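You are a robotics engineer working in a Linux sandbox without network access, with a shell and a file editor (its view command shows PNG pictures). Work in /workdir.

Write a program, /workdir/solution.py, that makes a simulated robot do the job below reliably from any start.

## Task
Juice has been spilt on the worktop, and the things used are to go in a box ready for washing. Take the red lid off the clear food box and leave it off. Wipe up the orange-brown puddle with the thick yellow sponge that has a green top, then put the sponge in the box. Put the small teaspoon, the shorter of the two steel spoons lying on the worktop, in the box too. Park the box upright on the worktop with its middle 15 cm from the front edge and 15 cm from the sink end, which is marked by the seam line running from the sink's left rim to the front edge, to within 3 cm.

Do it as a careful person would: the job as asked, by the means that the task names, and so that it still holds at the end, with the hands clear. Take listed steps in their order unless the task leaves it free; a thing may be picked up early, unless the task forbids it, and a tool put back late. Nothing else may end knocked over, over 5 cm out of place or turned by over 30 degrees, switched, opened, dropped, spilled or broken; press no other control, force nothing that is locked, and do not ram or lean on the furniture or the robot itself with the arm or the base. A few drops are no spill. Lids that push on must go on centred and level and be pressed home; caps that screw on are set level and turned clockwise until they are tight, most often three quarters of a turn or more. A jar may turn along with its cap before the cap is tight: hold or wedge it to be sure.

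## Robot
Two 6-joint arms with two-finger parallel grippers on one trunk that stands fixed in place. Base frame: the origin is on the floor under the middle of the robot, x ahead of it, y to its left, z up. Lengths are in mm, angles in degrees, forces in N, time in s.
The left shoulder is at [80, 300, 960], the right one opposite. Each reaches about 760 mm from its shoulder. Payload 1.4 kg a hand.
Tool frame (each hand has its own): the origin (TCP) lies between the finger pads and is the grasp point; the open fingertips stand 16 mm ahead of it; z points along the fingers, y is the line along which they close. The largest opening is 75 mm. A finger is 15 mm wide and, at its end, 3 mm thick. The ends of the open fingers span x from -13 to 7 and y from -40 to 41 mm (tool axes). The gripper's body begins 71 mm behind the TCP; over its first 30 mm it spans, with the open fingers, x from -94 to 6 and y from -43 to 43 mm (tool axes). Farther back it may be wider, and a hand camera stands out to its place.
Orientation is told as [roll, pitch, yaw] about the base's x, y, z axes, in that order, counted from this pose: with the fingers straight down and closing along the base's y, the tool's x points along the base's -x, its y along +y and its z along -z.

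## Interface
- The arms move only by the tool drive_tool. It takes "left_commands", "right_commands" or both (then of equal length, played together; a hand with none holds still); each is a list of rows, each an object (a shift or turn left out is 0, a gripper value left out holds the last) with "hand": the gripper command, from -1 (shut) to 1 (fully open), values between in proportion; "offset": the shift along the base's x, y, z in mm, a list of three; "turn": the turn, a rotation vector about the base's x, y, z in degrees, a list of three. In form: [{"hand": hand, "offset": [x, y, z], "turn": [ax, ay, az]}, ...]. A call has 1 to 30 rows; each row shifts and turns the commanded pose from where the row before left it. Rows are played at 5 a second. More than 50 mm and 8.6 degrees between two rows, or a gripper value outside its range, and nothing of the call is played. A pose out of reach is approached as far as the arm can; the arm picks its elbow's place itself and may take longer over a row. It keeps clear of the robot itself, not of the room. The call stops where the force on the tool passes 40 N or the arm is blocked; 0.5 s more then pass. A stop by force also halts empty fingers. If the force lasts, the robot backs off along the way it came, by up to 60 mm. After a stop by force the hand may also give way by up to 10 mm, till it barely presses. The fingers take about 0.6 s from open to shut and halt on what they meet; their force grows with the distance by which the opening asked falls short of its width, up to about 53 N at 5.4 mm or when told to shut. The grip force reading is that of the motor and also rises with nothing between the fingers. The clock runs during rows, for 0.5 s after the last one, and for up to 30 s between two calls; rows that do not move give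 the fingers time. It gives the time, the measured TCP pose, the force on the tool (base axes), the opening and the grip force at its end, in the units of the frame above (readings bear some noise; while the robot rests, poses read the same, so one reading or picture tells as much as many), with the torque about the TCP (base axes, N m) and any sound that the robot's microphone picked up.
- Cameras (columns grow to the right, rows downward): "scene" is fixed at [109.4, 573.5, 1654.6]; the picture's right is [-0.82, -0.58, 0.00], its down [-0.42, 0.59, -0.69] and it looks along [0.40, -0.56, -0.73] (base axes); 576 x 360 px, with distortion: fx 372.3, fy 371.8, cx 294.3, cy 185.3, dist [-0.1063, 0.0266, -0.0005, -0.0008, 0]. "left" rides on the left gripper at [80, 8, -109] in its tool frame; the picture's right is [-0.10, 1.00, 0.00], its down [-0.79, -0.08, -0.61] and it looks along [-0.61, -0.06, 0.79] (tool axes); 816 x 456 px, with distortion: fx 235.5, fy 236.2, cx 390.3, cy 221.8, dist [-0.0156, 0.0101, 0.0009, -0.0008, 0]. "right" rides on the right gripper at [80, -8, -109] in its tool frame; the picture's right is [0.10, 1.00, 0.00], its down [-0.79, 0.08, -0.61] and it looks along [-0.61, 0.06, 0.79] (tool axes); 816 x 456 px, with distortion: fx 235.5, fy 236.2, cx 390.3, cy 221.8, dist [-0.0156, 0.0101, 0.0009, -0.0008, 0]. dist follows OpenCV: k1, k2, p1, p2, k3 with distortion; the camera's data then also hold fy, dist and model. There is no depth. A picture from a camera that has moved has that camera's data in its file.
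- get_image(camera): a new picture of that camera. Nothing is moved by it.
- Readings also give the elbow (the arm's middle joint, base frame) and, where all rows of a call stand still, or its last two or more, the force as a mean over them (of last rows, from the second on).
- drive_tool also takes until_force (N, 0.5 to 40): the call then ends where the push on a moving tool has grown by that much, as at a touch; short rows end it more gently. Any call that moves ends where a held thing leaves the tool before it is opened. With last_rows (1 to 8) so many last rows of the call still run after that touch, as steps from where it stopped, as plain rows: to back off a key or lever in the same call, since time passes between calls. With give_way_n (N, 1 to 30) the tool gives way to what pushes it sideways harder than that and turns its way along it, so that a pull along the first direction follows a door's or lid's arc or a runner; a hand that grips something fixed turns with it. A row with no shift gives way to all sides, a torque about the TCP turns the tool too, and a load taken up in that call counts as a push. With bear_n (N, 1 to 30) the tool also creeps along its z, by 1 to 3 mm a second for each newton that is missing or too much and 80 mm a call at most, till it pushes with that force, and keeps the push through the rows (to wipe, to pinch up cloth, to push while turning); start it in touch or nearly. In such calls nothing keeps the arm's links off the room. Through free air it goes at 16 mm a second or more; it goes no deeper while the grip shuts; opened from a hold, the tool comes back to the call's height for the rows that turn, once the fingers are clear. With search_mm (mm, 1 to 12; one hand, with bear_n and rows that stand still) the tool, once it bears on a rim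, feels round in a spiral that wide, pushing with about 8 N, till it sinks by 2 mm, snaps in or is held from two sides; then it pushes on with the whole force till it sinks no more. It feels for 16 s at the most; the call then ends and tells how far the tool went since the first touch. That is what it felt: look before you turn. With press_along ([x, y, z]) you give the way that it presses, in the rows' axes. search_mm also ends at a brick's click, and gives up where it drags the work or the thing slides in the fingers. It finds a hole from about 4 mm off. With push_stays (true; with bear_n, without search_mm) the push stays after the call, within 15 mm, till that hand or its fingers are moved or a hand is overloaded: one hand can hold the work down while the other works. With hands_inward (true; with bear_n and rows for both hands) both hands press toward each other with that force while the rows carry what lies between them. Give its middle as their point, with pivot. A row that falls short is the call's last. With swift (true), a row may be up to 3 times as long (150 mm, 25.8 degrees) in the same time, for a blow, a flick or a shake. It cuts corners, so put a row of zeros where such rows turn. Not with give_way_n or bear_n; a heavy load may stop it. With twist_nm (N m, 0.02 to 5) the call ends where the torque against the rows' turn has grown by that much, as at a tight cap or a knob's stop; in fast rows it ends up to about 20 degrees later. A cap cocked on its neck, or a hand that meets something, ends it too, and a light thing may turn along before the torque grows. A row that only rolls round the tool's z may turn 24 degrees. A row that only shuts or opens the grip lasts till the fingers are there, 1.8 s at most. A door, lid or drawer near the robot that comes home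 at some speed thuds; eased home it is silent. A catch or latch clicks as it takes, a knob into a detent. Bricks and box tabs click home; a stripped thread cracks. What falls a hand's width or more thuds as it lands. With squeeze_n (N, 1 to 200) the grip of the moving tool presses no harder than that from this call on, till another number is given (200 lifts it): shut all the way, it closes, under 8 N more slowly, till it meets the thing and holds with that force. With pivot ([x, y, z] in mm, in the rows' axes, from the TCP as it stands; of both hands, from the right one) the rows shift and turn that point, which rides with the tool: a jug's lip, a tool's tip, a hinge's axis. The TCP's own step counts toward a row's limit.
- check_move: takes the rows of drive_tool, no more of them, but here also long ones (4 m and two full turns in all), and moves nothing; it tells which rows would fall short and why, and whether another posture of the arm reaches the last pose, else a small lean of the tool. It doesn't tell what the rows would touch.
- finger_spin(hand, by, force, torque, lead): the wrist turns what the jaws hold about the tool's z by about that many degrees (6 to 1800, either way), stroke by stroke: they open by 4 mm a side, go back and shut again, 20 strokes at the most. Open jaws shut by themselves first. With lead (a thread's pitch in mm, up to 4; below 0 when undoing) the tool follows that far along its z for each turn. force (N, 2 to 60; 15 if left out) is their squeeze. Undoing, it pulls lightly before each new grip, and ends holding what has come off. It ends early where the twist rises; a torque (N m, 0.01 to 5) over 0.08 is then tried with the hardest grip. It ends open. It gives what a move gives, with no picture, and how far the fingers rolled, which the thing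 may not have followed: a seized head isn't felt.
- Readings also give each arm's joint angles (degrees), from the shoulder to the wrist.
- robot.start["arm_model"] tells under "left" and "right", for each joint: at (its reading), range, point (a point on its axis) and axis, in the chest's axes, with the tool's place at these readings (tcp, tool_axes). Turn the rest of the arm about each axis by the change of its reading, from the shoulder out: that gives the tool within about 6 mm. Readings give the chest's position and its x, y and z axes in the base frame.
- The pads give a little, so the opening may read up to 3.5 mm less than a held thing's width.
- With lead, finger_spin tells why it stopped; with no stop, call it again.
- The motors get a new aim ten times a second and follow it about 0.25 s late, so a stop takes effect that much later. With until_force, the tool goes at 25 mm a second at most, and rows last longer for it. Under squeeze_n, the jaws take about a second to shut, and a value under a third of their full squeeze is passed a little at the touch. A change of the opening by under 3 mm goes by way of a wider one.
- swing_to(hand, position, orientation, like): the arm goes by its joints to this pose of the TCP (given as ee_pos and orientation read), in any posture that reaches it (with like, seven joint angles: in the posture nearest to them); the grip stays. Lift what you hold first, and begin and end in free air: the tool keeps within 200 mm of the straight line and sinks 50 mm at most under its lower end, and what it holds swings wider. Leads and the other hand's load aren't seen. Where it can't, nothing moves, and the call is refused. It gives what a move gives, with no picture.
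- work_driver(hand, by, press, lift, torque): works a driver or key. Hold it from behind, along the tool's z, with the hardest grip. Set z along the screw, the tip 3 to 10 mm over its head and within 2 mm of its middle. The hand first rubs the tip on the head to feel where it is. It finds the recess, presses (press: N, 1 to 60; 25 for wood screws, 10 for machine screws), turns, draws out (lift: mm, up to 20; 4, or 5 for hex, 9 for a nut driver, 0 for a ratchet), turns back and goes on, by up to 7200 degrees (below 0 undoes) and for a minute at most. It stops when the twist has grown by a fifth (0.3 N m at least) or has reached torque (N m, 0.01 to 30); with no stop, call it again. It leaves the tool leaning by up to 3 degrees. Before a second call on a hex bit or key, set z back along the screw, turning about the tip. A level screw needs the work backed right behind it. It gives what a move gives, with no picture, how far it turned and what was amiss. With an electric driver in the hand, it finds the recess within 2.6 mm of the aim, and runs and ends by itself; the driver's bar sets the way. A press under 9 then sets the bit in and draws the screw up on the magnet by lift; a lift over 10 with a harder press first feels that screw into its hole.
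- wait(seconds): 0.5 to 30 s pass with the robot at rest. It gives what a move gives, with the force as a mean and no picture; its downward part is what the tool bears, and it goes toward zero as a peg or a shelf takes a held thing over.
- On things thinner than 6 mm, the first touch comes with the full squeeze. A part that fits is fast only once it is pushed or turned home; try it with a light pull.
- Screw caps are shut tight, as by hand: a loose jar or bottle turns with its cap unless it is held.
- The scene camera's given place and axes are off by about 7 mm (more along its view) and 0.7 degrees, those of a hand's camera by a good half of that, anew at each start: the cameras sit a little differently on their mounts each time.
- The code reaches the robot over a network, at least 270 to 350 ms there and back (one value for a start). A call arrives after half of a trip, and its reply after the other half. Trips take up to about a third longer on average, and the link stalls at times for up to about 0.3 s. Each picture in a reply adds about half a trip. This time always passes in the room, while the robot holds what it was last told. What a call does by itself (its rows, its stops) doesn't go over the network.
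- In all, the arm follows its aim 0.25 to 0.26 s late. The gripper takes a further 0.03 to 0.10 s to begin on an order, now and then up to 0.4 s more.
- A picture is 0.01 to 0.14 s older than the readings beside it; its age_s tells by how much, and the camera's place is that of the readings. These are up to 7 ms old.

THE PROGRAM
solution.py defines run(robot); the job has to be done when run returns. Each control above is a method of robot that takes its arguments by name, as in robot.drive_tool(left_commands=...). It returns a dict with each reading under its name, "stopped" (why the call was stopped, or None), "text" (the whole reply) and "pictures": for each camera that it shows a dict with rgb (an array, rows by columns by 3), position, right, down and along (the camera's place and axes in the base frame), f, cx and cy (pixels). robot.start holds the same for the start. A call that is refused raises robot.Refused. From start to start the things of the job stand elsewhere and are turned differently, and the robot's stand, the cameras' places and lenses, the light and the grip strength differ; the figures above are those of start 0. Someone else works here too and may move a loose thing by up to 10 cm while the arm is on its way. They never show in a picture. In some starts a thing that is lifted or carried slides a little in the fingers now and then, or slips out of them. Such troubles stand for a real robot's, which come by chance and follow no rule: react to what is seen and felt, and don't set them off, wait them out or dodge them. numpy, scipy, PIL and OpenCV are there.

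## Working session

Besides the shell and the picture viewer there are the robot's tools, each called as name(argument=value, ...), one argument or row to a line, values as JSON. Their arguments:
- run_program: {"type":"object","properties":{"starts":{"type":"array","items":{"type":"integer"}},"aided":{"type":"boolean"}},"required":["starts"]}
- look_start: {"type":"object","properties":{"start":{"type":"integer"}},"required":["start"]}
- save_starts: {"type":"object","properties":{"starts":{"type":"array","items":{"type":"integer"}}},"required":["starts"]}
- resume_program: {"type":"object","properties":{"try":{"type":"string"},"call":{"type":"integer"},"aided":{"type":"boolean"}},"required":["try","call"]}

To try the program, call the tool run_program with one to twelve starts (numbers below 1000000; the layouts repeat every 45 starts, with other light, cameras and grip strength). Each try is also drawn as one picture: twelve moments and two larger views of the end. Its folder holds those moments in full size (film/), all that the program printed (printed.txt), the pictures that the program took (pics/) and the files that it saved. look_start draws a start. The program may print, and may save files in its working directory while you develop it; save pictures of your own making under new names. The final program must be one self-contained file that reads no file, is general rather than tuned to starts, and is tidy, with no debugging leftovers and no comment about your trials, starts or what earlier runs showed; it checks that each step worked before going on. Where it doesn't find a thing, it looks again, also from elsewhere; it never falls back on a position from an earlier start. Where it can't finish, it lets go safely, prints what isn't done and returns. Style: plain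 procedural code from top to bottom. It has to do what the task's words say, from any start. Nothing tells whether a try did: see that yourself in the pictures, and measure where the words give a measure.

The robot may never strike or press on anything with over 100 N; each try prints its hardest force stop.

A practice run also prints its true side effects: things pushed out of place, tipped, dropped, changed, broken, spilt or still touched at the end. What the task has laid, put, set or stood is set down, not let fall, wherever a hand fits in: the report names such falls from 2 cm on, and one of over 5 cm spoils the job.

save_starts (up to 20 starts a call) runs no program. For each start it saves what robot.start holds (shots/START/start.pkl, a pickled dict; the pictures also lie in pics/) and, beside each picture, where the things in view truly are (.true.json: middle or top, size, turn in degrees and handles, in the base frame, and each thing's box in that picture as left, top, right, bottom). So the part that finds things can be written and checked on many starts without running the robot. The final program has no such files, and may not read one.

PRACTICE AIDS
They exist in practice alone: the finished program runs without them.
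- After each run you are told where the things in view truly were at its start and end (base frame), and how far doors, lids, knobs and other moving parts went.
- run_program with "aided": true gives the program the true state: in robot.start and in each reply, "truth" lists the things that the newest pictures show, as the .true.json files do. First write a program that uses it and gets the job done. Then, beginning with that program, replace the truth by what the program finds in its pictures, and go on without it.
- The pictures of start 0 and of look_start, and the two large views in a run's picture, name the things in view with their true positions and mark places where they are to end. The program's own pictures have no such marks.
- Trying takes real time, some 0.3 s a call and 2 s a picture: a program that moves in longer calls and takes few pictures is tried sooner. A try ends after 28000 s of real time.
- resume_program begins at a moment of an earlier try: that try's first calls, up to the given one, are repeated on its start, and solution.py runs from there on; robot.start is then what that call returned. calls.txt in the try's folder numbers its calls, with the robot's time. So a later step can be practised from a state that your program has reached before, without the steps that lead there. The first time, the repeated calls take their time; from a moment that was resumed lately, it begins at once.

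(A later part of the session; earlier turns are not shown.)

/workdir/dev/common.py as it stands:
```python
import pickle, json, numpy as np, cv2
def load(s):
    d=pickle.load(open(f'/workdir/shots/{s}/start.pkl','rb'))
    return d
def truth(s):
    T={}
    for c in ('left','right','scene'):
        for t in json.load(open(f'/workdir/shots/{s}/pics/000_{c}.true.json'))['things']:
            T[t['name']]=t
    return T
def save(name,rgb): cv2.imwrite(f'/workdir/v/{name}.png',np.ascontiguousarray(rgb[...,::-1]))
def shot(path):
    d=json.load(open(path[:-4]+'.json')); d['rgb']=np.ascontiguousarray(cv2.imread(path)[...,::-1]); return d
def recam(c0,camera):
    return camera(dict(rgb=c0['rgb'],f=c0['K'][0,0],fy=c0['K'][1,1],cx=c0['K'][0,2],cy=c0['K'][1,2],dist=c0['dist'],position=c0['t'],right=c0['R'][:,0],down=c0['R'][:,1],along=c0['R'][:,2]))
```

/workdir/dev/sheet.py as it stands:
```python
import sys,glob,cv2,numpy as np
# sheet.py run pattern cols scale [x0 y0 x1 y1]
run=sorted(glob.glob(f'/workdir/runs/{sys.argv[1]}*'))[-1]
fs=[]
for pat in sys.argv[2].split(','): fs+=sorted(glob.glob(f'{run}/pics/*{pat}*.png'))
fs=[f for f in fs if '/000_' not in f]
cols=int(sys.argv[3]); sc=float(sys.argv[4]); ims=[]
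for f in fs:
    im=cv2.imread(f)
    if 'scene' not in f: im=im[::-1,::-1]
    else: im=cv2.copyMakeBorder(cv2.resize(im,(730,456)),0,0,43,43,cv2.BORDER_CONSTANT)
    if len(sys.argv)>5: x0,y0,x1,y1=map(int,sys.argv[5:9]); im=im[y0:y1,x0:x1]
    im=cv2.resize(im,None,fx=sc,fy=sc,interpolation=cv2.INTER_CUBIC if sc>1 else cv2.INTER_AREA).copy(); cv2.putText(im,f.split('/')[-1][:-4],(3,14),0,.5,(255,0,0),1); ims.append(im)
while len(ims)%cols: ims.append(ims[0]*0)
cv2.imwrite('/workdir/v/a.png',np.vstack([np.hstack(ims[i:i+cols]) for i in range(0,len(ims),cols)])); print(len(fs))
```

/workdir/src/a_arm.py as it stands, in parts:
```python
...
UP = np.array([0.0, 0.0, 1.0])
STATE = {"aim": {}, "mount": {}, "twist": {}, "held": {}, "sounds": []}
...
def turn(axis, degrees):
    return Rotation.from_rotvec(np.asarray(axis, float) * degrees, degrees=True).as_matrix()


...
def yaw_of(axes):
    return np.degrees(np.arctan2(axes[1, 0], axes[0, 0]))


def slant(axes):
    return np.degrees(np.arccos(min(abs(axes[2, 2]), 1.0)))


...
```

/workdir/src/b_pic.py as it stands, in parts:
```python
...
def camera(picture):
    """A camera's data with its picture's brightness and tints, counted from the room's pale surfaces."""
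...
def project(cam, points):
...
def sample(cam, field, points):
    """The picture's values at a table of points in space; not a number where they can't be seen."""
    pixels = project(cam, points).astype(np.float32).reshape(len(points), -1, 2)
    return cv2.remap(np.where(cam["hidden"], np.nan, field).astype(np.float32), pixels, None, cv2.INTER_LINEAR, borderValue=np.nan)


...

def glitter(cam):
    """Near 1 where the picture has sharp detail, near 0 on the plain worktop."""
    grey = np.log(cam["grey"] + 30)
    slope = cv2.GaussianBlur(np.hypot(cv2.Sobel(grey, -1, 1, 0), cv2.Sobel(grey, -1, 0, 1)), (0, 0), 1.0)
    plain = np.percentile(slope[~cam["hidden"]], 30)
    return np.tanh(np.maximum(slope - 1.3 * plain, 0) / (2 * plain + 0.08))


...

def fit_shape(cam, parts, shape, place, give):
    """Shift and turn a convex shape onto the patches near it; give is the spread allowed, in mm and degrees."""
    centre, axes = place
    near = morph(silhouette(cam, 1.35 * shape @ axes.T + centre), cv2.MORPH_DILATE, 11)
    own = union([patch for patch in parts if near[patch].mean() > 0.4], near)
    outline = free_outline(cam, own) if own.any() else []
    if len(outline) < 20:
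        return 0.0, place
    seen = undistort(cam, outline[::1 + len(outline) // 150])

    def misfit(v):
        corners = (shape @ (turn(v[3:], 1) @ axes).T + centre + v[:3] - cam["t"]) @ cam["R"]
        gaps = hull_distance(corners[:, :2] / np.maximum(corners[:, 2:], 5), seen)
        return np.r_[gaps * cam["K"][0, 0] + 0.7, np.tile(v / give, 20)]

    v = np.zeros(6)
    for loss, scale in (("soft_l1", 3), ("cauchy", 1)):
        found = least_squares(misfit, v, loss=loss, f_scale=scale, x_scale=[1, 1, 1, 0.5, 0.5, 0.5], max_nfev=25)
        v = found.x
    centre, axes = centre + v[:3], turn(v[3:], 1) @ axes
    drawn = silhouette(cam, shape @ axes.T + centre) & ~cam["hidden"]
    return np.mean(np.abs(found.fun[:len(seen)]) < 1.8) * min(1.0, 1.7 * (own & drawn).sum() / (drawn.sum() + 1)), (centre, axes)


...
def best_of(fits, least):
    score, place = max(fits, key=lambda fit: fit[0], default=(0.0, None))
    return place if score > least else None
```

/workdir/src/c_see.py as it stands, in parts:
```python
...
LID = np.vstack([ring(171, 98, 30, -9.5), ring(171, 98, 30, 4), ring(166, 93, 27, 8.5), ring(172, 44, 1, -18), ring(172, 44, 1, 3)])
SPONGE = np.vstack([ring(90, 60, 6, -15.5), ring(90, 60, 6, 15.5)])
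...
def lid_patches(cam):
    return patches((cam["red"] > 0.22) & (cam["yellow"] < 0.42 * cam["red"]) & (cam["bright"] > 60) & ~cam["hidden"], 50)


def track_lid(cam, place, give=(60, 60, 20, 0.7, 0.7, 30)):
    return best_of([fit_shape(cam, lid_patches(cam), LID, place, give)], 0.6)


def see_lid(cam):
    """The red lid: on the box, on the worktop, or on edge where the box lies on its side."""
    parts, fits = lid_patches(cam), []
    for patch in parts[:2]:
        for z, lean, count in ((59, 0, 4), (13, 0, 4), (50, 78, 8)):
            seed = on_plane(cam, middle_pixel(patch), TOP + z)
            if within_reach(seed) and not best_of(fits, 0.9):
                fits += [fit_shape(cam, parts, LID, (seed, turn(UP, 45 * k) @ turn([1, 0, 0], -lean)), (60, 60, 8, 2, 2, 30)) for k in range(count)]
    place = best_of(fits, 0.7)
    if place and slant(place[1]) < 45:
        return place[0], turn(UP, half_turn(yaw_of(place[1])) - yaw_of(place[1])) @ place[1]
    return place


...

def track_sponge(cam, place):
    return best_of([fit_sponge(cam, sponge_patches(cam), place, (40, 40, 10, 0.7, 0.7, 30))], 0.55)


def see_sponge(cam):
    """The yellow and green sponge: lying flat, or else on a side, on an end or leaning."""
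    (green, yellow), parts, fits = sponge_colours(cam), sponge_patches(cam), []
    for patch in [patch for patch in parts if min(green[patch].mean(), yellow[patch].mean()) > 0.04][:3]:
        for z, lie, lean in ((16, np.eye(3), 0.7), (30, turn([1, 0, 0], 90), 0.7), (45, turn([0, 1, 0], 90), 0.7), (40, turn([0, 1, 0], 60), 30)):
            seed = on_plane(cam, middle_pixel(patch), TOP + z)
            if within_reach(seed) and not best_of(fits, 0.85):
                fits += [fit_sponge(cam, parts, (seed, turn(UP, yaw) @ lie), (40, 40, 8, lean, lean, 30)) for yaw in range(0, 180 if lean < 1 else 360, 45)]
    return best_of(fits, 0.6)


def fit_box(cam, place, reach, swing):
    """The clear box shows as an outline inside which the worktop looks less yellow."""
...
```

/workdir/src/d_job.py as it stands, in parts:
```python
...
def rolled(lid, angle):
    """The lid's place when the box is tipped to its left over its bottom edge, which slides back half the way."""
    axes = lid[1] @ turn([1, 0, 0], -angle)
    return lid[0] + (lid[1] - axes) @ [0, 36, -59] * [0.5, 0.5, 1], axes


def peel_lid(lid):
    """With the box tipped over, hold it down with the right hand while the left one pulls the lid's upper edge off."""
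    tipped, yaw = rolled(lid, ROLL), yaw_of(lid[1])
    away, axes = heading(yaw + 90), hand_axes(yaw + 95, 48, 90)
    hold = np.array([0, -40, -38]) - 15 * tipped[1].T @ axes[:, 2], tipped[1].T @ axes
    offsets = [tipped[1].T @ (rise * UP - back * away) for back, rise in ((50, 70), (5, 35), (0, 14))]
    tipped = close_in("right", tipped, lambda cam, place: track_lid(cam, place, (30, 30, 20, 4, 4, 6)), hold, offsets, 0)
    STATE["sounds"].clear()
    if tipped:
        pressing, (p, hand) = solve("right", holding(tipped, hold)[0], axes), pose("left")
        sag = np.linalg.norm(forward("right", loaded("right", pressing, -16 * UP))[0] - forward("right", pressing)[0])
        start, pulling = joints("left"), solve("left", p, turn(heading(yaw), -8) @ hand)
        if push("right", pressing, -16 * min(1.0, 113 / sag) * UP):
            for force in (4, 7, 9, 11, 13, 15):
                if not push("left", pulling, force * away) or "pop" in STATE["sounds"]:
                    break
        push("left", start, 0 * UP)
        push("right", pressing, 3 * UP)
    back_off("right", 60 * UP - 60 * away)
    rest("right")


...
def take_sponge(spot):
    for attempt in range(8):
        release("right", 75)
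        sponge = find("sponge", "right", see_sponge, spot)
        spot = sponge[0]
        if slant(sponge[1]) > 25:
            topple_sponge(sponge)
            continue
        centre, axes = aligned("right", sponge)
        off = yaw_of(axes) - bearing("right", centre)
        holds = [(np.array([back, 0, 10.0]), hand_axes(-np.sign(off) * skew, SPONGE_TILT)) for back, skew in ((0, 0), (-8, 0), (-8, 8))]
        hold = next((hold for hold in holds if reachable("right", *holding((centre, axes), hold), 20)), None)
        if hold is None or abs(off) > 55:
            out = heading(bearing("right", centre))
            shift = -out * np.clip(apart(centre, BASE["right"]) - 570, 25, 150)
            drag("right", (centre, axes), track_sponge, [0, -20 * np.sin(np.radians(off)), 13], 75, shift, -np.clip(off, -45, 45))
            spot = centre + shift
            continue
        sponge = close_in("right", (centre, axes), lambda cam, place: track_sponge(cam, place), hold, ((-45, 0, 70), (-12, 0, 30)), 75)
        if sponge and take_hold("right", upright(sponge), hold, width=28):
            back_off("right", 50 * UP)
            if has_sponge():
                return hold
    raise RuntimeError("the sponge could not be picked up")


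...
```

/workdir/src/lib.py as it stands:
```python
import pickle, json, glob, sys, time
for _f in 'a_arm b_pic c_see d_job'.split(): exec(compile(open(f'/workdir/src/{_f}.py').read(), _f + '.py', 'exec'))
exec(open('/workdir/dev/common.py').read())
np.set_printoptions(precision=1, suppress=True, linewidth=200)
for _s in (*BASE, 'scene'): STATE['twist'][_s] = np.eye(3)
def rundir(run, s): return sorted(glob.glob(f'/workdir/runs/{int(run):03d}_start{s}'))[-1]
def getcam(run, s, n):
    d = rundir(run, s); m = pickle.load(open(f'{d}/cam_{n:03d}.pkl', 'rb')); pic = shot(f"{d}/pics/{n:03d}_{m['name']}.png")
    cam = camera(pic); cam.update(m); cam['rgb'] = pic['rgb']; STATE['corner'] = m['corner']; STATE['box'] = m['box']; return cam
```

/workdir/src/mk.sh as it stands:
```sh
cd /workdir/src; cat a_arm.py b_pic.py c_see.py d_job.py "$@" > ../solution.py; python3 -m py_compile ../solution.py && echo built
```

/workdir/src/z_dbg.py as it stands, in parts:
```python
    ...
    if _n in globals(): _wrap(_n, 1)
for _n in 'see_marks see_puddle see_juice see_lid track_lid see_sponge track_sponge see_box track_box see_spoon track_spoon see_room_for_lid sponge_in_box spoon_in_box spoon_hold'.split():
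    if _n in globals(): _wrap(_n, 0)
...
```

```bash
cd /workdir/runs/049_start0; cut -c1-170 log.txt | head -150
```

```text
  4     5 look right [390, -232, 1030]  lid[620, 50, 959] y0.0 t0 food [620, 50, 930] y0.0 t0 spong[670, -160, 916] y t teasp[616, 291, 907] y78.0 t0
  4     5 see_marks -> [390, -274, 900]
  6     8 look right [490, -133, 1055]  lid[620, 50, 959] y0.0 t0 food [620, 50, 930] y0.0 t0 spong[670, -160, 916] y t teasp[616, 291, 907] y78.0 t0
  6     8 see_juice -> [arr(2421, 3)]
  6     8 see_puddle -> [[542, -103, 900],arr(2421, 3)]
  6     8 > take_lid_off([[542, -103, 900],arr(2421, 3)])
  8    10   look left [469, 451, 1056]  lid[620, 50, 959] y0.0 t0 food [620, 50, 930] y0.0 t0 spong[670, -160, 916] y t teasp[616, 291, 907] y78.0 t0
  8    10         score 37.35
  8    10   see_room_for_lid -> ([525, 556, 913] y15 s0)
 11    16   look left [455, 94, 1064]  lid[620, 50, 959] y0.0 t0 food [620, 50, 930] y0.0 t0 spong[670, -160, 916] y t teasp[616, 291, 907] y78.0 t0
 11    16         score 1.00
 11    16   see_lid -> ([622, 44, 965] y-0 s0)
 11    16   > pinch_lid(([622, 44, 965] y-0 s0), 1)
 13    20     look left [558, 165, 1024]  lid[620, 50, 959] y0.0 t0 food [620, 50, 930] y0.0 t0 spong[670, -160, 916] y t teasp[616, 291, 907] y78.0 t0
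 13    20           score 0.99
 13    20     track_lid -> ([616, 50, 970] y-0 s1)
 15    22     look left [570, 142, 979]  lid[620, 50, 959] y0.0 t0 food [620, 50, 930] y0.0 t0 spong[670, -160, 916] y t teasp[616, 291, 907] y78.0 t0
 15    22           score 0.95
 15    22     track_lid -> ([611, 46, 969] y1 s0)
 18    25     look left [572, 120, 971]  lid[620, 50, 959] y0.0 t0 food [620, 50, 930] y0.0 t0 spong[670, -160, 916] y t teasp[616, 291, 907] y78.0 t0
 18    25           score 0.97
 18    25     track_lid -> ([612, 46, 970] y-2 s0)
 21    30     grip left 0 -> 15.9 f53.1 at [585, 98, 973]
 21    30   pinch_lid -> ([612, 46, 970] y-2 s0)
 23    34   grip left 50 -> 49.8 f0.0 at [503, 98, 972]
 24    35   > pop_lid(([497, 42, 970] y-32 s0))
 24    35     > pinch_lid(([497, 42, 970] y-32 s0), -1)
 28    44       look left [378, -27, 1032]  lid[508, 37, 959] y-29.0 t0 food [508, 37, 930] y-29.0 t0 spong[670, -160, 916] y t teasp[616, 291, 907] y78.0 t0
 28    44             score 0.99
 28    44       track_lid -> ([506, 31, 963] y-28 s0)
 31    47       look left [421, -24, 968]  lid[508, 37, 959] y-29.0 t0 food [508, 37, 930] y-29.0 t0 spong[670, -160, 916] y t teasp[616, 291, 907] y78.0 t0
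 31    47             score 0.96
 31    47       track_lid -> ([509, 35, 966] y-29 s0)
 34    50       look left [438, -8, 963]  lid[508, 37, 959] y-29.0 t0 food [508, 37, 930] y-29.0 t0 spong[670, -160, 916] y t teasp[616, 291, 907] y78.0 t0
 34    50             score 0.92
 34    50       track_lid -> ([508, 36, 967] y-29 s0)
 36    53       grip left 0 -> 15.9 f53.0 at [460, 2, 973]
 36    53     pinch_lid -> ([508, 36, 967] y-29 s0)
 37    57     > peel_lid(([508, 36, 967] y-29 s0))
 39    60       look right [477, -19, 1067]  lid[531, 79, 951] y-31.0 t78 food [516, 54, 944] y-31.0 t78 spong[670, -160, 916] y t teasp[616, 291, 907] y78.0 t0
 39    60             score 0.26
 39    60       track_lid -> None
 43    70     grip left 50 -> 49.7 f0.2 at [461, 9, 985]
 48    78   look left [455, 66, 1052]  lid[511, 42, 959] y-32.0 t0 food [511, 42, 930] y-32.0 t0 spong[670, -160, 916] y t teasp[616, 291, 907] y78.0 t0
 48    78         score 0.99
 48    78   see_lid -> ([511, 38, 965] y-32 s1)
 48    78   > pop_lid(([511, 38, 965] y-32 s0))
 48    78     > pinch_lid(([511, 38, 965] y-32 s0), -1)
 51    84       look left [394, -33, 1024]  lid[511, 42, 959] y-32.0 t0 food [511, 42, 930] y-32.0 t0 spong[670, -160, 916] y t teasp[616, 291, 907] y78.0 t0
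 51    84             score 0.99
 51    84       track_lid -> ([509, 36, 963] y-32 s0)
 54    88       look left [420, -16, 970]  lid[511, 42, 959] y-32.0 t0 food [511, 42, 930] y-32.0 t0 spong[670, -160, 916] y t teasp[616, 291, 907] y78.0 t0
 54    88             score 0.96
 54    88       track_lid -> ([510, 42, 967] y-32 s0)
 57    90       look left [438, 1, 966]  lid[511, 42, 959] y-32.0 t0 food [511, 42, 930] y-32.0 t0 spong[670, -160, 916] y t teasp[616, 291, 907] y78.0 t0
 57    90             score 0.96
 57    90       track_lid -> ([510, 40, 967] y-32 s0)
 59    94       grip left 0 -> 15.9 f53.2 at [460, 11, 971]
 59    94     pinch_lid -> ([510, 40, 967] y-32 s0)
 60    98     > peel_lid(([510, 40, 967] y-32 s0))
 62   101       look right [473, -15, 1066]  lid[533, 79, 950] y-35.0 t78 food [516, 56, 944] y-35.0 t78 spong[670, -160, 916] y t teasp[616, 291, 907] y78.0 t0
 62   101             score 0.26
 62   101       track_lid -> None
 66   111     grip left 50 -> 49.7 f0.2 at [461, 14, 978]
 71   119   look left [442, 77, 1064]  lid[513, 44, 959] y-37.0 t0 food [513, 44, 930] y-37.0 t0 spong[670, -160, 916] y t teasp[616, 291, 907] y78.0 t0
 71   119         score 0.99
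 71   119   see_lid -> ([514, 40, 966] y-37 s1)
 71   119   > pop_lid(([514, 40, 966] y-37 s0))
 71   119     > pinch_lid(([514, 40, 966] y-37 s0), -1)
 74   124       look left [391, -19, 1024]  lid[513, 44, 959] y-37.0 t0 food [513, 44, 930] y-37.0 t0 spong[670, -160, 916] y t teasp[616, 291, 907] y78.0 t0
 74   124             score 0.99
 74   124       track_lid -> ([512, 37, 964] y-37 s0)
 76   127       look left [418, -6, 972]  lid[513, 44, 959] y-37.0 t0 food [513, 44, 930] y-37.0 t0 spong[670, -160, 916] y t teasp[616, 291, 907] y78.0 t0
 76   127             score 0.96
 76   127       track_lid -> ([513, 42, 967] y-38 s0)
 79   130       look left [437, 7, 968]  lid[513, 44, 959] y-37.0 t0 food [513, 44, 930] y-37.0 t0 spong[670, -160, 916] y t teasp[616, 291, 907] y78.0 t0
 79   130             score 0.94
 79   130       track_lid -> ([512, 42, 969] y-38 s0)
 81   133       grip left 0 -> 15.9 f53.0 at [460, 16, 972]
 81   133     pinch_lid -> ([512, 42, 969] y-38 s0)
 82   137     > peel_lid(([512, 42, 969] y-38 s0))
 84   140       look right [473, -12, 1072]  lid[538, 81, 950] y-41.0 t78 food [520, 59, 944] y-41.0 t78 spong[670, -160, 916] y t teasp[616, 291, 907] y78.0 t0
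 84   140             score 0.29
 84   140       track_lid -> None
 88   151     grip left 50 -> 49.7 f0.2 at [464, 21, 988]
 93   158   look left [444, 78, 1052]  lid[514, 47, 959] y-42.0 t0 food [514, 47, 930] y-42.0 t0 spong[670, -160, 916] y t teasp[616, 291, 907] y78.0 t0
 93   158         score 1.00
 93   158   see_lid -> ([515, 43, 965] y-42 s1)
 93   158   > pinch_lid(([515, 43, 965] y-42 s0), 1)
 95   162     look left [548, 176, 1028]  lid[514, 47, 959] y-42.0 t0 food [514, 47, 930] y-42.0 t0 spong[670, -160, 916] y t teasp[616, 291, 907] y78.0 t0
 95   162           score 0.99
 95   162     track_lid -> ([512, 46, 963] y-42 s0)
 98   165     look left [537, 146, 970]  lid[514, 47, 959] y-42.0 t0 food [514, 47, 930] y-42.0 t0 spong[670, -160, 916] y t teasp[616, 291, 907] y78.0 t0
 98   165           score 0.97
 98   165     track_lid -> ([506, 44, 965] y-41 s0)
100   167     look left [524, 124, 965]  lid[514, 47, 959] y-42.0 t0 food [514, 47, 930] y-42.0 t0 spong[670, -160, 916] y t teasp[616, 291, 907] y78.0 t0
100   167           score 0.96
100   167     track_lid -> ([504, 43, 965] y-43 s0)
103   172     grip left 0 -> 15.7 f53.5 at [518, 99, 971]
103   172   pinch_lid -> ([504, 43, 965] y-43 s0)
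105   176   grip left 50 -> 49.7 f0.1 at [497, 99, 970]
106   177   > pop_lid(([497, 42, 965] y-32 s0))
106   177     > pinch_lid(([497, 42, 965] y-32 s0), -1)
110   186       look left [378, -27, 1025]  lid[500, 39, 959] y-30.0 t0 food [500, 39, 930] y-30.0 t0 spong[670, -160, 916] y t teasp[616, 291, 907] y78.0 t0
110   186             score 0.99
110   186       track_lid -> ([498, 33, 963] y-29 s0)
113   189       look left [411, -22, 970]  lid[500, 39, 959] y-30.0 t0 food [500, 39, 930] y-30.0 t0 spong[670, -160, 916] y t teasp[616, 291, 907] y78.0 t0
113   189             score 0.97
113   189       track_lid -> ([501, 37, 966] y-30 s0)
115   191       look left [430, -6, 966]  lid[500, 39, 959] y-30.0 t0 food [500, 39, 930] y-30.0 t0 spong[670, -160, 916] y t teasp[616, 291, 907] y78.0 t0
115   191             score 0.94
115   191       track_lid -> ([500, 38, 966] y-30 s0)
117   194       grip left 0 -> 16.0 f53.1 at [451, 6, 970]
117   194     pinch_lid -> ([500, 38, 966] y-30 s0)
118   199     > peel_lid(([500, 38, 966] y-30 s0))
120   201       look right [466, -20, 1069]  lid[522, 80, 950] y-33.0 t78 food [507, 56, 943] y-33.0 t78 spong[670, -160, 916] y t teasp[616, 291, 907] y78.0 t0
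120   201             score 0.27
120   201       track_lid -> None
124   212     grip left 50 -> 49.7 f0.5 at [453, 11, 983]
129   219   look left [454, 69, 1049]  lid[503, 44, 959] y-34.0 t0 food [503, 44, 930] y-34.0 t0 spong[670, -160, 916] y t teasp[616, 291, 907] y78.0 t0
129   219         score 1.00
129   219   see_lid -> ([504, 39, 965] y-34 s1)
129   219   > pop_lid(([504, 39, 965] y-34 s0))
129   219     > pinch_lid(([504, 39, 965] y-34 s0), -1)
132   226       look left [384, -28, 1024]  lid[503, 44, 959] y-34.0 t0 food [503, 44, 930] y-34.0 t0 spong[670, -160, 916] y t teasp[616, 291, 907] y78.0 t0
132   226             score 0.99
132   226       track_lid -> ([501, 37, 963] y-33 s0)
134   228       look left [410, -13, 971]  lid[503, 44, 959] y-34.0 t0 food [503, 44, 930] y-34.0 t0 spong[670, -160, 916] y t teasp[616, 291, 907] y78.0 t0
134   228             score 0.96
134   228       track_lid -> ([503, 43, 966] y-34 s0)
137   230       look left [429, 5, 965]  lid[503, 44, 959] y-34.0 t0 food [503, 44, 930] y-34.0 t0 spong[670, -160, 916] y t teasp[616, 291, 907] y78.0 t0
137   230             score 0.95
137   230       track_lid -> ([501, 41, 968] y-33 s0)
140   235       grip left 0 -> 16.0 f52.6 at [450, 14, 971]
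140   235     pinch_lid -> ([501, 41, 968] y-33 s0)
141   240     > peel_lid(([501, 41, 968] y-33 s0))
143   242       look right [466, -11, 1068]  lid[523, 81, 950] y-37.0 t78 food [506, 58, 944] y-37.0 t78 spong[670, -160, 916] y t teasp[616, 291, 907] y78.0 t0
143   242             score 0.30
143   242       track_lid -> None
147   253     grip left 50 -> 49.7 f0.0 at [454, 17, 983]
152   260   look left [434, 78, 1057]  lid[507, 46, 959] y-38.0 t0 food [507, 46, 930] y-38.0 t0 spong[670, -160, 916] y t teasp[616, 291, 907] y78.0 t0
152   260         score 1.00
152   260   see_lid -> ([508, 42, 965] y-38 s1)
152   260   > pop_lid(([508, 42, 965] y-38 s0))
152   260     > pinch_lid(([508, 42, 965] y-38 s0), -1)
155   267       look left [383, -14, 1025]  lid[507, 46, 959] y-38.0 t0 food [507, 46, 930] y-38.0 t0 spong[670, -160, 916] y t teasp[616, 291, 907] y78.0 t0
155   267             score 0.99
155   267       track_lid -> ([504, 40, 965] y-38 s0)
157   269       look left [410, -2, 974]  lid[507, 46, 959] y-38.0 t0 food [507, 46, 930] y-38.0 t0 spong[670, -160, 916] y t teasp[616, 291, 907] y78.0 t0
157   269             score 0.95
```

View /workdir/runs/049_start0/film.png

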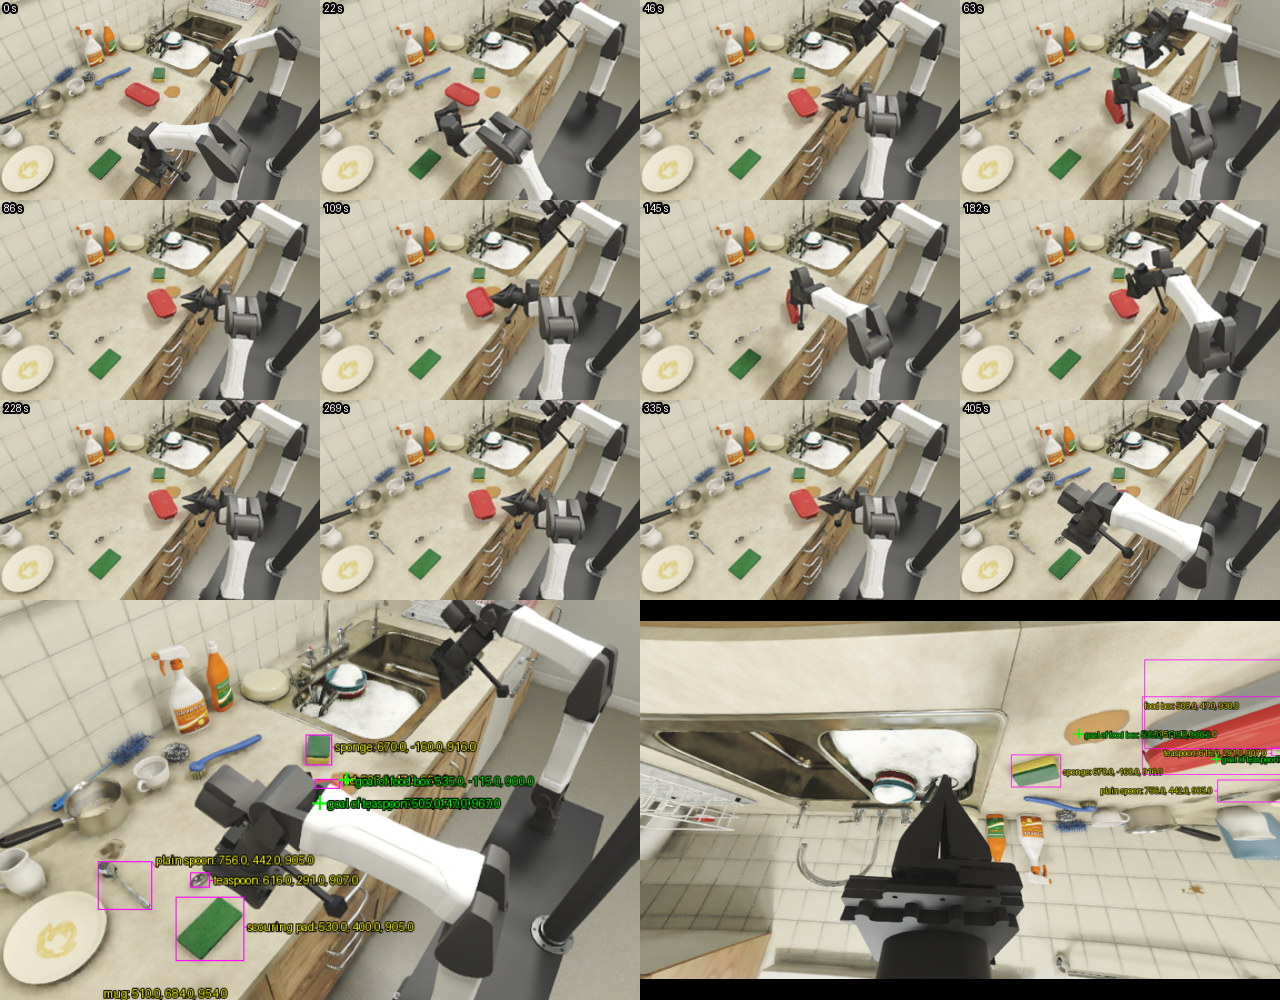

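```bash
cd /workdir; python3 dev/sheet.py 049 039,062 1 1.3; ls -la --time-style=full-iso runs/049_start0/ | head -20; ls -la --time-style=full-iso runs/049_start0/log.txt runs/049_start0/film.png
```

```text
1
total 2152
drwxr-xr-x  4 agent agent    4096 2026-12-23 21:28:13.805937645 +0000 .
drwxr-xr-x 59 agent agent    4096 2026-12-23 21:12:31.637903209 +0000 ..
-rw-r--r--  1 agent agent    5156 1970-01-01 00:00:00.000000000 +0000 calls.txt
-rw-r--r--  1 agent agent    1391 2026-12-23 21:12:44.837903692 +0000 cam_004.pkl
-rw-r--r--  1 agent agent    1808 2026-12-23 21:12:49.976427719 +0000 cam_006.pkl
-rw-r--r--  1 agent agent    2060 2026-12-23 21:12:56.665836040 +0000 cam_008.pkl
-rw-r--r--  1 agent agent    1526 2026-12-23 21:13:06.610656538 +0000 cam_011.pkl
-rw-r--r--  1 agent agent    2153 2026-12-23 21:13:13.985976718 +0000 cam_013.pkl
-rw-r--r--  1 agent agent    2282 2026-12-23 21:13:18.899968725 +0000 cam_015.pkl
-rw-r--r--  1 agent agent    2282 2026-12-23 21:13:24.161905129 +0000 cam_018.pkl
-rw-r--r--  1 agent agent    1329 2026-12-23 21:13:59.044586612 +0000 cam_028.pkl
-rw-r--r--  1 agent agent    1706 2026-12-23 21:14:06.147432779 +0000 cam_031.pkl
-rw-r--r--  1 agent agent    1868 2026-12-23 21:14:12.206251868 +0000 cam_034.pkl
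-rw-r--r--  1 agent agent    1869 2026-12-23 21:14:39.123619043 +0000 cam_039.pkl
-rw-r--r--  1 agent agent    1868 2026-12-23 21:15:18.899312033 +0000 cam_048.pkl
-rw-r--r--  1 agent agent    1329 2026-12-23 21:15:30.038312199 +0000 cam_051.pkl
-rw-r--r--  1 agent agent    1706 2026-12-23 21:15:36.403445019 +0000 cam_054.pkl
-rw-r--r--  1 agent agent    1868 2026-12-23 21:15:42.153787717 +0000 cam_057.pkl
-rw-r--r--  1 agent agent    1869 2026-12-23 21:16:06.410648241 +0000 cam_062.pkl
-rw-r--r-- 1 agent agent 1708311 1970-01-01 00:00:00.000000000 +0000 runs/049_start0/film.png
-rw-r--r-- 1 agent agent   15632 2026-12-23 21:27:18.149952922 +0000 runs/049_start0/log.txt
```

View /workdir/v/a.png

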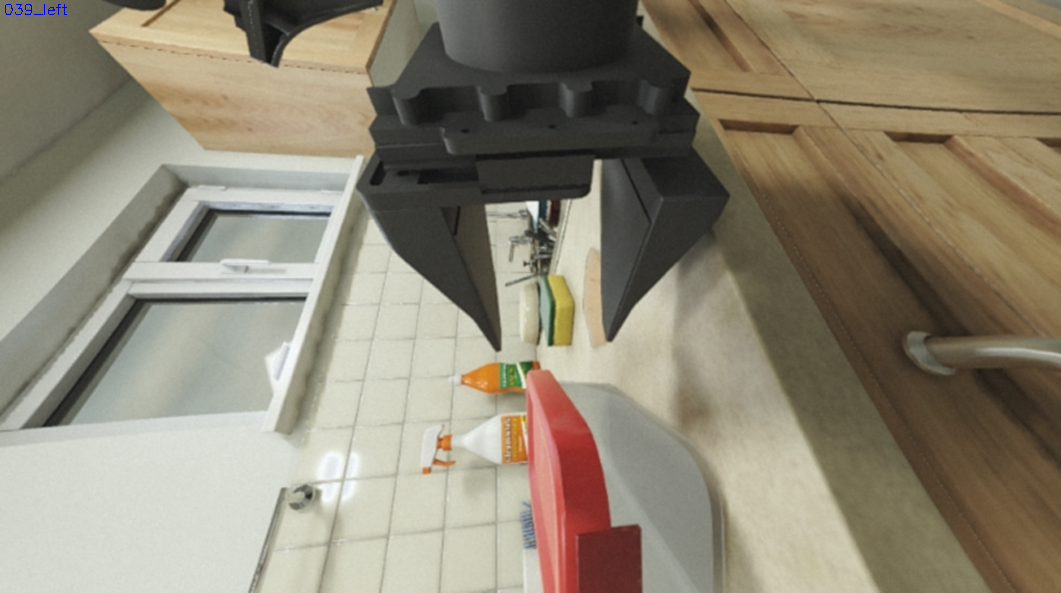

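```bash
cd /workdir/runs/049_start0; ls pics | grep png | head -30 | tr '\n' ' '; head -45 calls.txt | tr '\n' ';'; cat pics/004*.json | head -30
```

```text
000_left.png 000_right.png 000_scene.png 005_right.png 007_right.png 010_left.png 014_left.png 016_left.png 019_left.png 022_left.png 035_left.png 039_left.png 042_left.png 049_right.png 061_left.png 065_left.png 069_left.png 072_left.png 079_right.png 091_left.png 094_left.png 097_left.png 100_left.png 106_right.png 117_left.png 120_left.png 123_left.png 125_left.png 137_left.png 140_left.png 1 1.8 s drive_tool;2 3.7 s drive_tool;3 5.1 s drive_tool;4 5.5 s get_image;5 7.5 s drive_tool;6 7.9 s get_image;7 10.4 s drive_tool;8 10.7 s get_image;9 13.1 s drive_tool;10 15.8 s drive_tool;11 16.1 s get_image;12 20.1 s drive_tool;13 20.5 s get_image;14 22.4 s drive_tool;15 22.7 s get_image;16 24.1 s drive_tool;17 25.2 s drive_tool;18 25.5 s get_image;19 27.3 s drive_tool;20 28.3 s drive_tool;21 29.8 s drive_tool;22 32.3 s drive_tool;23 33.7 s drive_tool;24 35.2 s drive_tool;25 36.5 s drive_tool;26 40.3 s drive_tool;27 43.6 s drive_tool;28 43.9 s get_image;29 45.8 s drive_tool;30 46.9 s drive_tool;31 47.2 s get_image;32 48.6 s drive_tool;33 49.6 s drive_tool;34 50.0 s get_image;35 51.7 s drive_tool;36 53.2 s drive_tool;37 57.3 s drive_tool;38 59.7 s drive_tool;39 60.2 s get_image;40 62.5 s drive_tool;41 65.0 s drive_tool;42 68.7 s drive_tool;43 70.2 s drive_tool;44 71.6 s drive_tool;45 72.7 s drive_tool;cat: 'pics/004*.json': No such file or directory
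```

```bash
cd /workdir/src; python3 - <<'E'
s=open('lib.py').read()
a=s.index('def getcam')
s=s[:a]+'''def picpath(d, n):
    cams = sorted(glob.glob(f'{d}/cam_*.pkl')); pics = [p for p in sorted(glob.glob(f'{d}/pics/*.png')) if '/000_' not in p]
    return pics[len(pics) - len(cams) + cams.index(f'{d}/cam_{n:03d}.pkl')]
def getcam(run, s, n):
    d = rundir(run, s); m = pickle.load(open(f'{d}/cam_{n:03d}.pkl', 'rb')); pic = shot(picpath(d, n))
    cam = camera(pic); cam.update(m); cam['rgb'] = pic['rgb']; STATE['corner'] = m['corner']; STATE['box'] = m['box']; return cam
def draw(im, cam, pts, colour=(255, 0, 255), k=1):
    for p in project(cam, pts): cv2.circle(im, tuple(int(round(x * k)) for x in p), 1, colour, -1)
'''
open('lib.py','w').write(s)
open('sh.py','w').write('''import sys,glob,cv2,numpy as np
# sh.py run start calls cols scale
d=sorted(glob.glob(f'/workdir/runs/{int(sys.argv[1]):03d}_start{sys.argv[2]}'))[-1]
cams=sorted(glob.glob(f'{d}/cam_*.pkl')); pics=[p for p in sorted(glob.glob(f'{d}/pics/*.png')) if '/000_' not in p]
pics=pics[len(pics)-len(cams):]
ns=[int(c[-7:-4]) for c in cams]; want=[]
for w in sys.argv[3].split(','):
    a,b=map(int,(w.split('-')*2)[:2]); want+=[n for n in ns if a<=n<=b]
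cols=int(sys.argv[4]); sc=float(sys.argv[5]); ims=[]
for n in want:
    f=pics[ns.index(n)]; im=cv2.imread(f)
    if 'scene' not in f: im=im[::-1,::-1]
    else: im=cv2.copyMakeBorder(cv2.resize(im,(730,456)),0,0,43,43,cv2.BORDER_CONSTANT)
    if len(sys.argv)>6: x0,y0,x1,y1=map(int,sys.argv[6:10]); im=im[y0:y1,x0:x1]
    im=cv2.resize(im,None,fx=sc,fy=sc,interpolation=cv2.INTER_CUBIC if sc>1 else cv2.INTER_AREA).copy(); cv2.putText(im,'%d %s'%(n,f.split('_')[-1][:-4]),(3,14),0,.5,(255,0,0),1); ims.append(im)
while len(ims)%cols: ims.append(ims[0]*0)
cv2.imwrite('/workdir/v/a.png',np.vstack([np.hstack(ims[i:i+cols]) for i in range(0,len(ims),cols)])); print(len(want))
''')
E
python3 sh.py 49 0 39 1 1.3
```

```text
1
```

View /workdir/v/a.png

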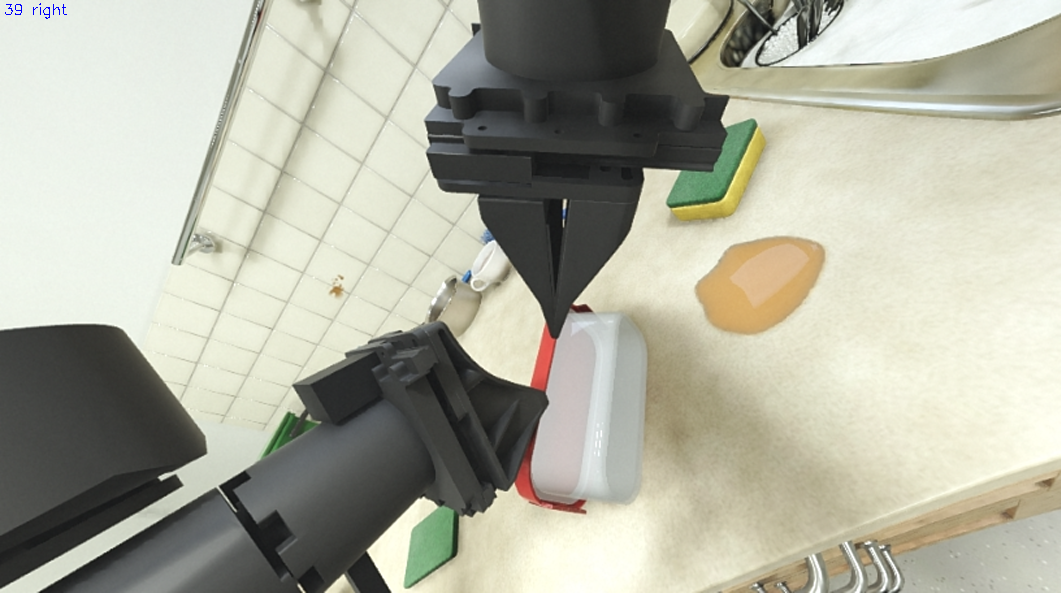

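```bash
cd /workdir/src; python3 - <<'E'
import re
def sub(f,a,b):
    s=open(f).read(); assert s.count(a)==1,(f,a,s.count(a)); open(f,'w').write(s.replace(a,b))
sub('b_pic.py','def fit_shape(cam, parts, shape, place, give):','def fit_shape(cam, parts, shape, place, give, filled=0.6):')
sub('b_pic.py','min(1.0, 1.7 * (own & drawn).sum() / (drawn.sum() + 1))','min(1.0, (own & drawn).sum() / (filled * drawn.sum() + 1))')
sub('b_pic.py','def glitter(cam):','''def in_view(cam, shape, place):
    """Whether nearly all of a thing at this place would show in the picture."""
    return place is not None and np.isnan(sample(cam, cam["grey"], shape @ place[1].T + place[0])).mean() < 0.12


def glitter(cam):''')
sub('c_see.py','''def track_lid(cam, place, give=(60, 60, 20, 0.7, 0.7, 30)):
    return best_of([fit_shape(cam, lid_patches(cam), LID, place, give)], 0.6)
''','''def track_lid(cam, place, give=(60, 60, 20, 0.7, 0.7, 30)):
    return best_of([fit_shape(cam, lid_patches(cam), LID, place, give)], 0.6)


def track_tipped_lid(cam, place):
    """From beneath the box, only a strip of the lid shows."""
    return best_of([fit_shape(cam, lid_patches(cam), LID, place, (30, 30, 20, 4, 4, 6), 0.08)], 0.6)
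''')
sub('c_see.py','''    place = best_of(fits, 0.7)
    if place and slant''','''    place = best_of(fits, 0.7)
    if not in_view(cam, LID, place):
        return None
    if slant''')
sub('c_see.py','''    return best_of(fits, 0.6)


def fit_box''','''    place = best_of(fits, 0.6)
    return place if in_view(cam, SPONGE, place) else None


def fit_box''')
sub('d_job.py','lambda cam, place: track_lid(cam, place, (30, 30, 20, 4, 4, 6))','track_tipped_lid')
sub('d_job.py','lambda cam, place: track_sponge(cam, place)','track_sponge')
sub('z_dbg.py','see_lid track_lid','see_lid track_lid track_tipped_lid')
E
cat > t2.py <<'E'
exec(open('lib.py').read())
f=lambda v: None if v is None else (v[0].round(),round(yaw_of(v[1])),round(slant(v[1])))
for n,l in ((39,([508,36,967],-29)),(62,([510,40,967],-32)),(84,([512,42,969],-38))):
    cam=getcam(49,0,n); t=rolled((np.array(l[0],float),turn(UP,l[1])),76)
    print(f(t),f(track_tipped_lid(cam,t)),cam['truth']['lid']['centre'])
E
python3 t2.py; sh mk.sh z_dbg.py
```

```text
(array([528.,  73., 957.]), -29, 76) (array([532.,  75., 954.]), -31, 75) [531.0, 79.0, 951.0]
(array([532.,  76., 957.]), -32, 76) (array([534.,  74., 952.]), -36, 76) [533.0, 79.0, 950.0]
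(array([538.,  75., 959.]), -38, 76) (array([542.,  81., 947.]), -41, 76) [538.0, 81.0, 950.0]
built
```

run_program(
  starts=[0,1,2,4],
  aided=true,
)

```text
start 0: the program ran to its end; ended at 527 s after 326 calls; force stops 1, the hardest at 40 N; side effects: sponge was laid on the spill, not wiped over it; picture: runs/050_start0/film.png
truly, at the start (base frame, mm): food box middle [620.0, 50.0, 930.0], turned 0.0 degrees; sponge middle [670.0, -160.0, 916.0]; teaspoon middle [616.0, 291.0, 907.0], turned 78.0 degrees; worktop top [760.0, 520.0, 900.0], turned -90.0 degrees; scouring pad middle [530.0, 400.0, 905.0]; top kitchen drawer middle [622.0, 85.0, 777.0], slid to 0.0 (shut 0.0, open 475.0); lid middle [620.0, 50.0, 959.0], turned 0.0 degrees; mug middle [510.0, 684.0, 954.0], turned -90.0 degrees
truly, at the end (base frame, mm): food box middle [511.0, 48.0, 930.0], turned -41.0 degrees; sponge middle [670.0, -160.0, 916.0]; teaspoon middle [616.0, 291.0, 907.0], turned 78.0 degrees; worktop top [760.0, 520.0, 900.0], turned -90.0 degrees; scouring pad middle [530.0, 400.0, 905.0]; lid middle [511.0, 48.0, 961.0], turned -41.0 degrees; mug middle [510.0, 684.0, 954.0], turned -90.0 degrees; plain spoon middle [756.0, 442.0, 905.0], turned -2.0 degrees
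truly, parts that move: top kitchen drawer slides from 0 (shut) to 475 (open) mm: 0 at the start, 0 to 0 on the way, 0 at the end; second kitchen drawer slides from 0 (shut) to 475 (open) mm: 0 at the start, 0 to 0 on the way, 0 at the end
Stopped: the lid did not come off
Not done: take the lid off; wipe up the puddle; put the sponge in the box; put the teaspoon in the box; park the box

start 1: the program ran to its end; ended at 360 s after 227 calls; force stops 1, the hardest at 40 N; side effects: none; picture: runs/050_start1/film.png
truly, at the start (base frame, mm): food box middle [570.0, 50.0, 930.0], turned 0.0 degrees; sponge middle [671.0, -121.0, 916.0]; teaspoon middle [650.0, 316.0, 907.0], turned 122.0 degrees; worktop top [710.0, 520.0, 900.0], turned -90.0 degrees; scouring pad middle [480.0, 400.0, 905.0]; top kitchen drawer middle [572.0, 85.0, 777.0], slid to 0.0 (shut 0.0, open 475.0); lid middle [570.0, 50.0, 959.0], turned 0.0 degrees; second kitchen drawer middle [572.0, 85.0, 634.0], slid to 0.0 (shut 0.0, open 475.0)
truly, at the end (base frame, mm): food box middle [494.0, -122.0, 930.0], turned 10.0 degrees; sponge middle [485.0, -124.0, 920.0]; teaspoon middle [542.0, -121.0, 956.0], turned -168.0 degrees; worktop top [710.0, 520.0, 900.0], turned -90.0 degrees; scouring pad middle [480.0, 400.0, 905.0]; lid middle [489.0, 492.0, 913.0], turned 5.0 degrees; plain spoon middle [706.0, 442.0, 905.0], turned -2.0 degrees; mug middle [483.0, 704.0, 954.0], turned -98.0 degrees; side plate middle [710.0, 600.0, 910.0], turned -60.0 degrees; top kitchen drawer middle [572.0, 85.0, 777.0], slid to 0.0 (shut 0.0, open 475.0)
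truly, parts that move: top kitchen drawer slides from 0 (shut) to 475 (open) mm: 0 at the start, 0 to 0 on the way, 0 at the end; second kitchen drawer slides from 0 (shut) to 475 (open) mm: 0 at the start, 0 to 0 on the way, 0 at the end

start 2: the program ran to its end; ended at 370 s after 249 calls; force stops 3, the hardest at 40 N; side effects: scourer tipped; cream mug was pushed out of place; scourer was pushed out of place; picture: runs/050_start2/film.png
truly, at the start (base frame, mm): food box middle [570.0, 50.0, 930.0], turned 0.0 degrees; sponge middle [618.0, -191.0, 916.0]; teaspoon middle [692.0, 163.0, 907.0], turned -21.0 degrees; worktop top [710.0, 520.0, 900.0], turned -90.0 degrees; scouring pad middle [480.0, 400.0, 905.0]; top kitchen drawer middle [572.0, 85.0, 777.0], slid to 0.0 (shut 0.0, open 475.0); lid middle [570.0, 50.0, 959.0], turned 0.0 degrees; second kitchen drawer middle [572.0, 85.0, 634.0], slid to 0.0 (shut 0.0, open 475.0)
truly, at the end (base frame, mm): food box middle [446.0, 73.0, 930.0], turned 29.0 degrees; sponge middle [450.0, 74.0, 920.0]; teaspoon middle [613.0, 175.0, 907.0], turned -19.0 degrees; worktop top [710.0, 520.0, 900.0], turned -90.0 degrees; scouring pad middle [457.0, 283.0, 929.0]; lid middle [513.0, 262.0, 915.0], turned 68.0 degrees; plain spoon middle [706.0, 442.0, 905.0], turned -2.0 degrees; side plate middle [710.0, 600.0, 910.0], turned -60.0 degrees; top kitchen drawer middle [572.0, 85.0, 777.0], slid to 0.0 (shut 0.0, open 475.0)
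truly, parts that move: top kitchen drawer slides from 0 (shut) to 475 (open) mm: 0 at the start, 0 to 0 on the way, 0 at the end; second kitchen drawer slides from 0 (shut) to 475 (open) mm: 0 at the start, 0 to 0 on the way, 0 at the end; right pan cupboard door turns from 0 (shut) to 108 (open) degrees: 0 at the start, 0 to 0 on the way, 0 at the end; third kitchen drawer slides from 0 (shut) to 475 (open) mm: 0 at the start, 0 to 0 on the way, 0 at the end
Stopped: the teaspoon was not found
Not done: put the teaspoon in the box; park the box

start 4: the program ran to its end; ended at 372 s after 237 calls; force stops 0; side effects: cream mug was pushed out of place; picture: runs/050_start4/film.png
truly, at the start (base frame, mm): food box middle [570.0, 100.0, 930.0], turned 0.0 degrees; sponge middle [632.0, -53.0, 916.0]; teaspoon middle [545.0, 252.0, 907.0], turned 81.0 degrees; worktop top [710.0, 570.0, 900.0], turned -90.0 degrees; scouring pad middle [480.0, 450.0, 905.0]; top kitchen drawer middle [572.0, 135.0, 777.0], slid to 0.0 (shut 0.0, open 475.0); lid middle [570.0, 100.0, 959.0], turned 0.0 degrees; second kitchen drawer middle [572.0, 135.0, 634.0], slid to 0.0 (shut 0.0, open 475.0)
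truly, at the end (base frame, mm): food box middle [494.0, -68.0, 930.0], turned 10.0 degrees; sponge middle [491.0, -69.0, 920.0]; teaspoon middle [491.0, -63.0, 942.0], turned 14.0 degrees; worktop top [710.0, 570.0, 900.0], turned -90.0 degrees; scouring pad middle [480.0, 450.0, 905.0]; plain spoon middle [706.0, 492.0, 905.0], turned -2.0 degrees
truly, parts that move: top kitchen drawer slides from 0 (shut) to 475 (open) mm: 0 at the start, 0 to 0 on the way, 0 at the end; second kitchen drawer slides from 0 (shut) to 475 (open) mm: 0 at the start, 0 to 0 on the way, 0 at the end; third kitchen drawer slides from 0 (shut) to 475 (open) mm: 0 at the start, 0 to 0 on the way, 0 at the end
```

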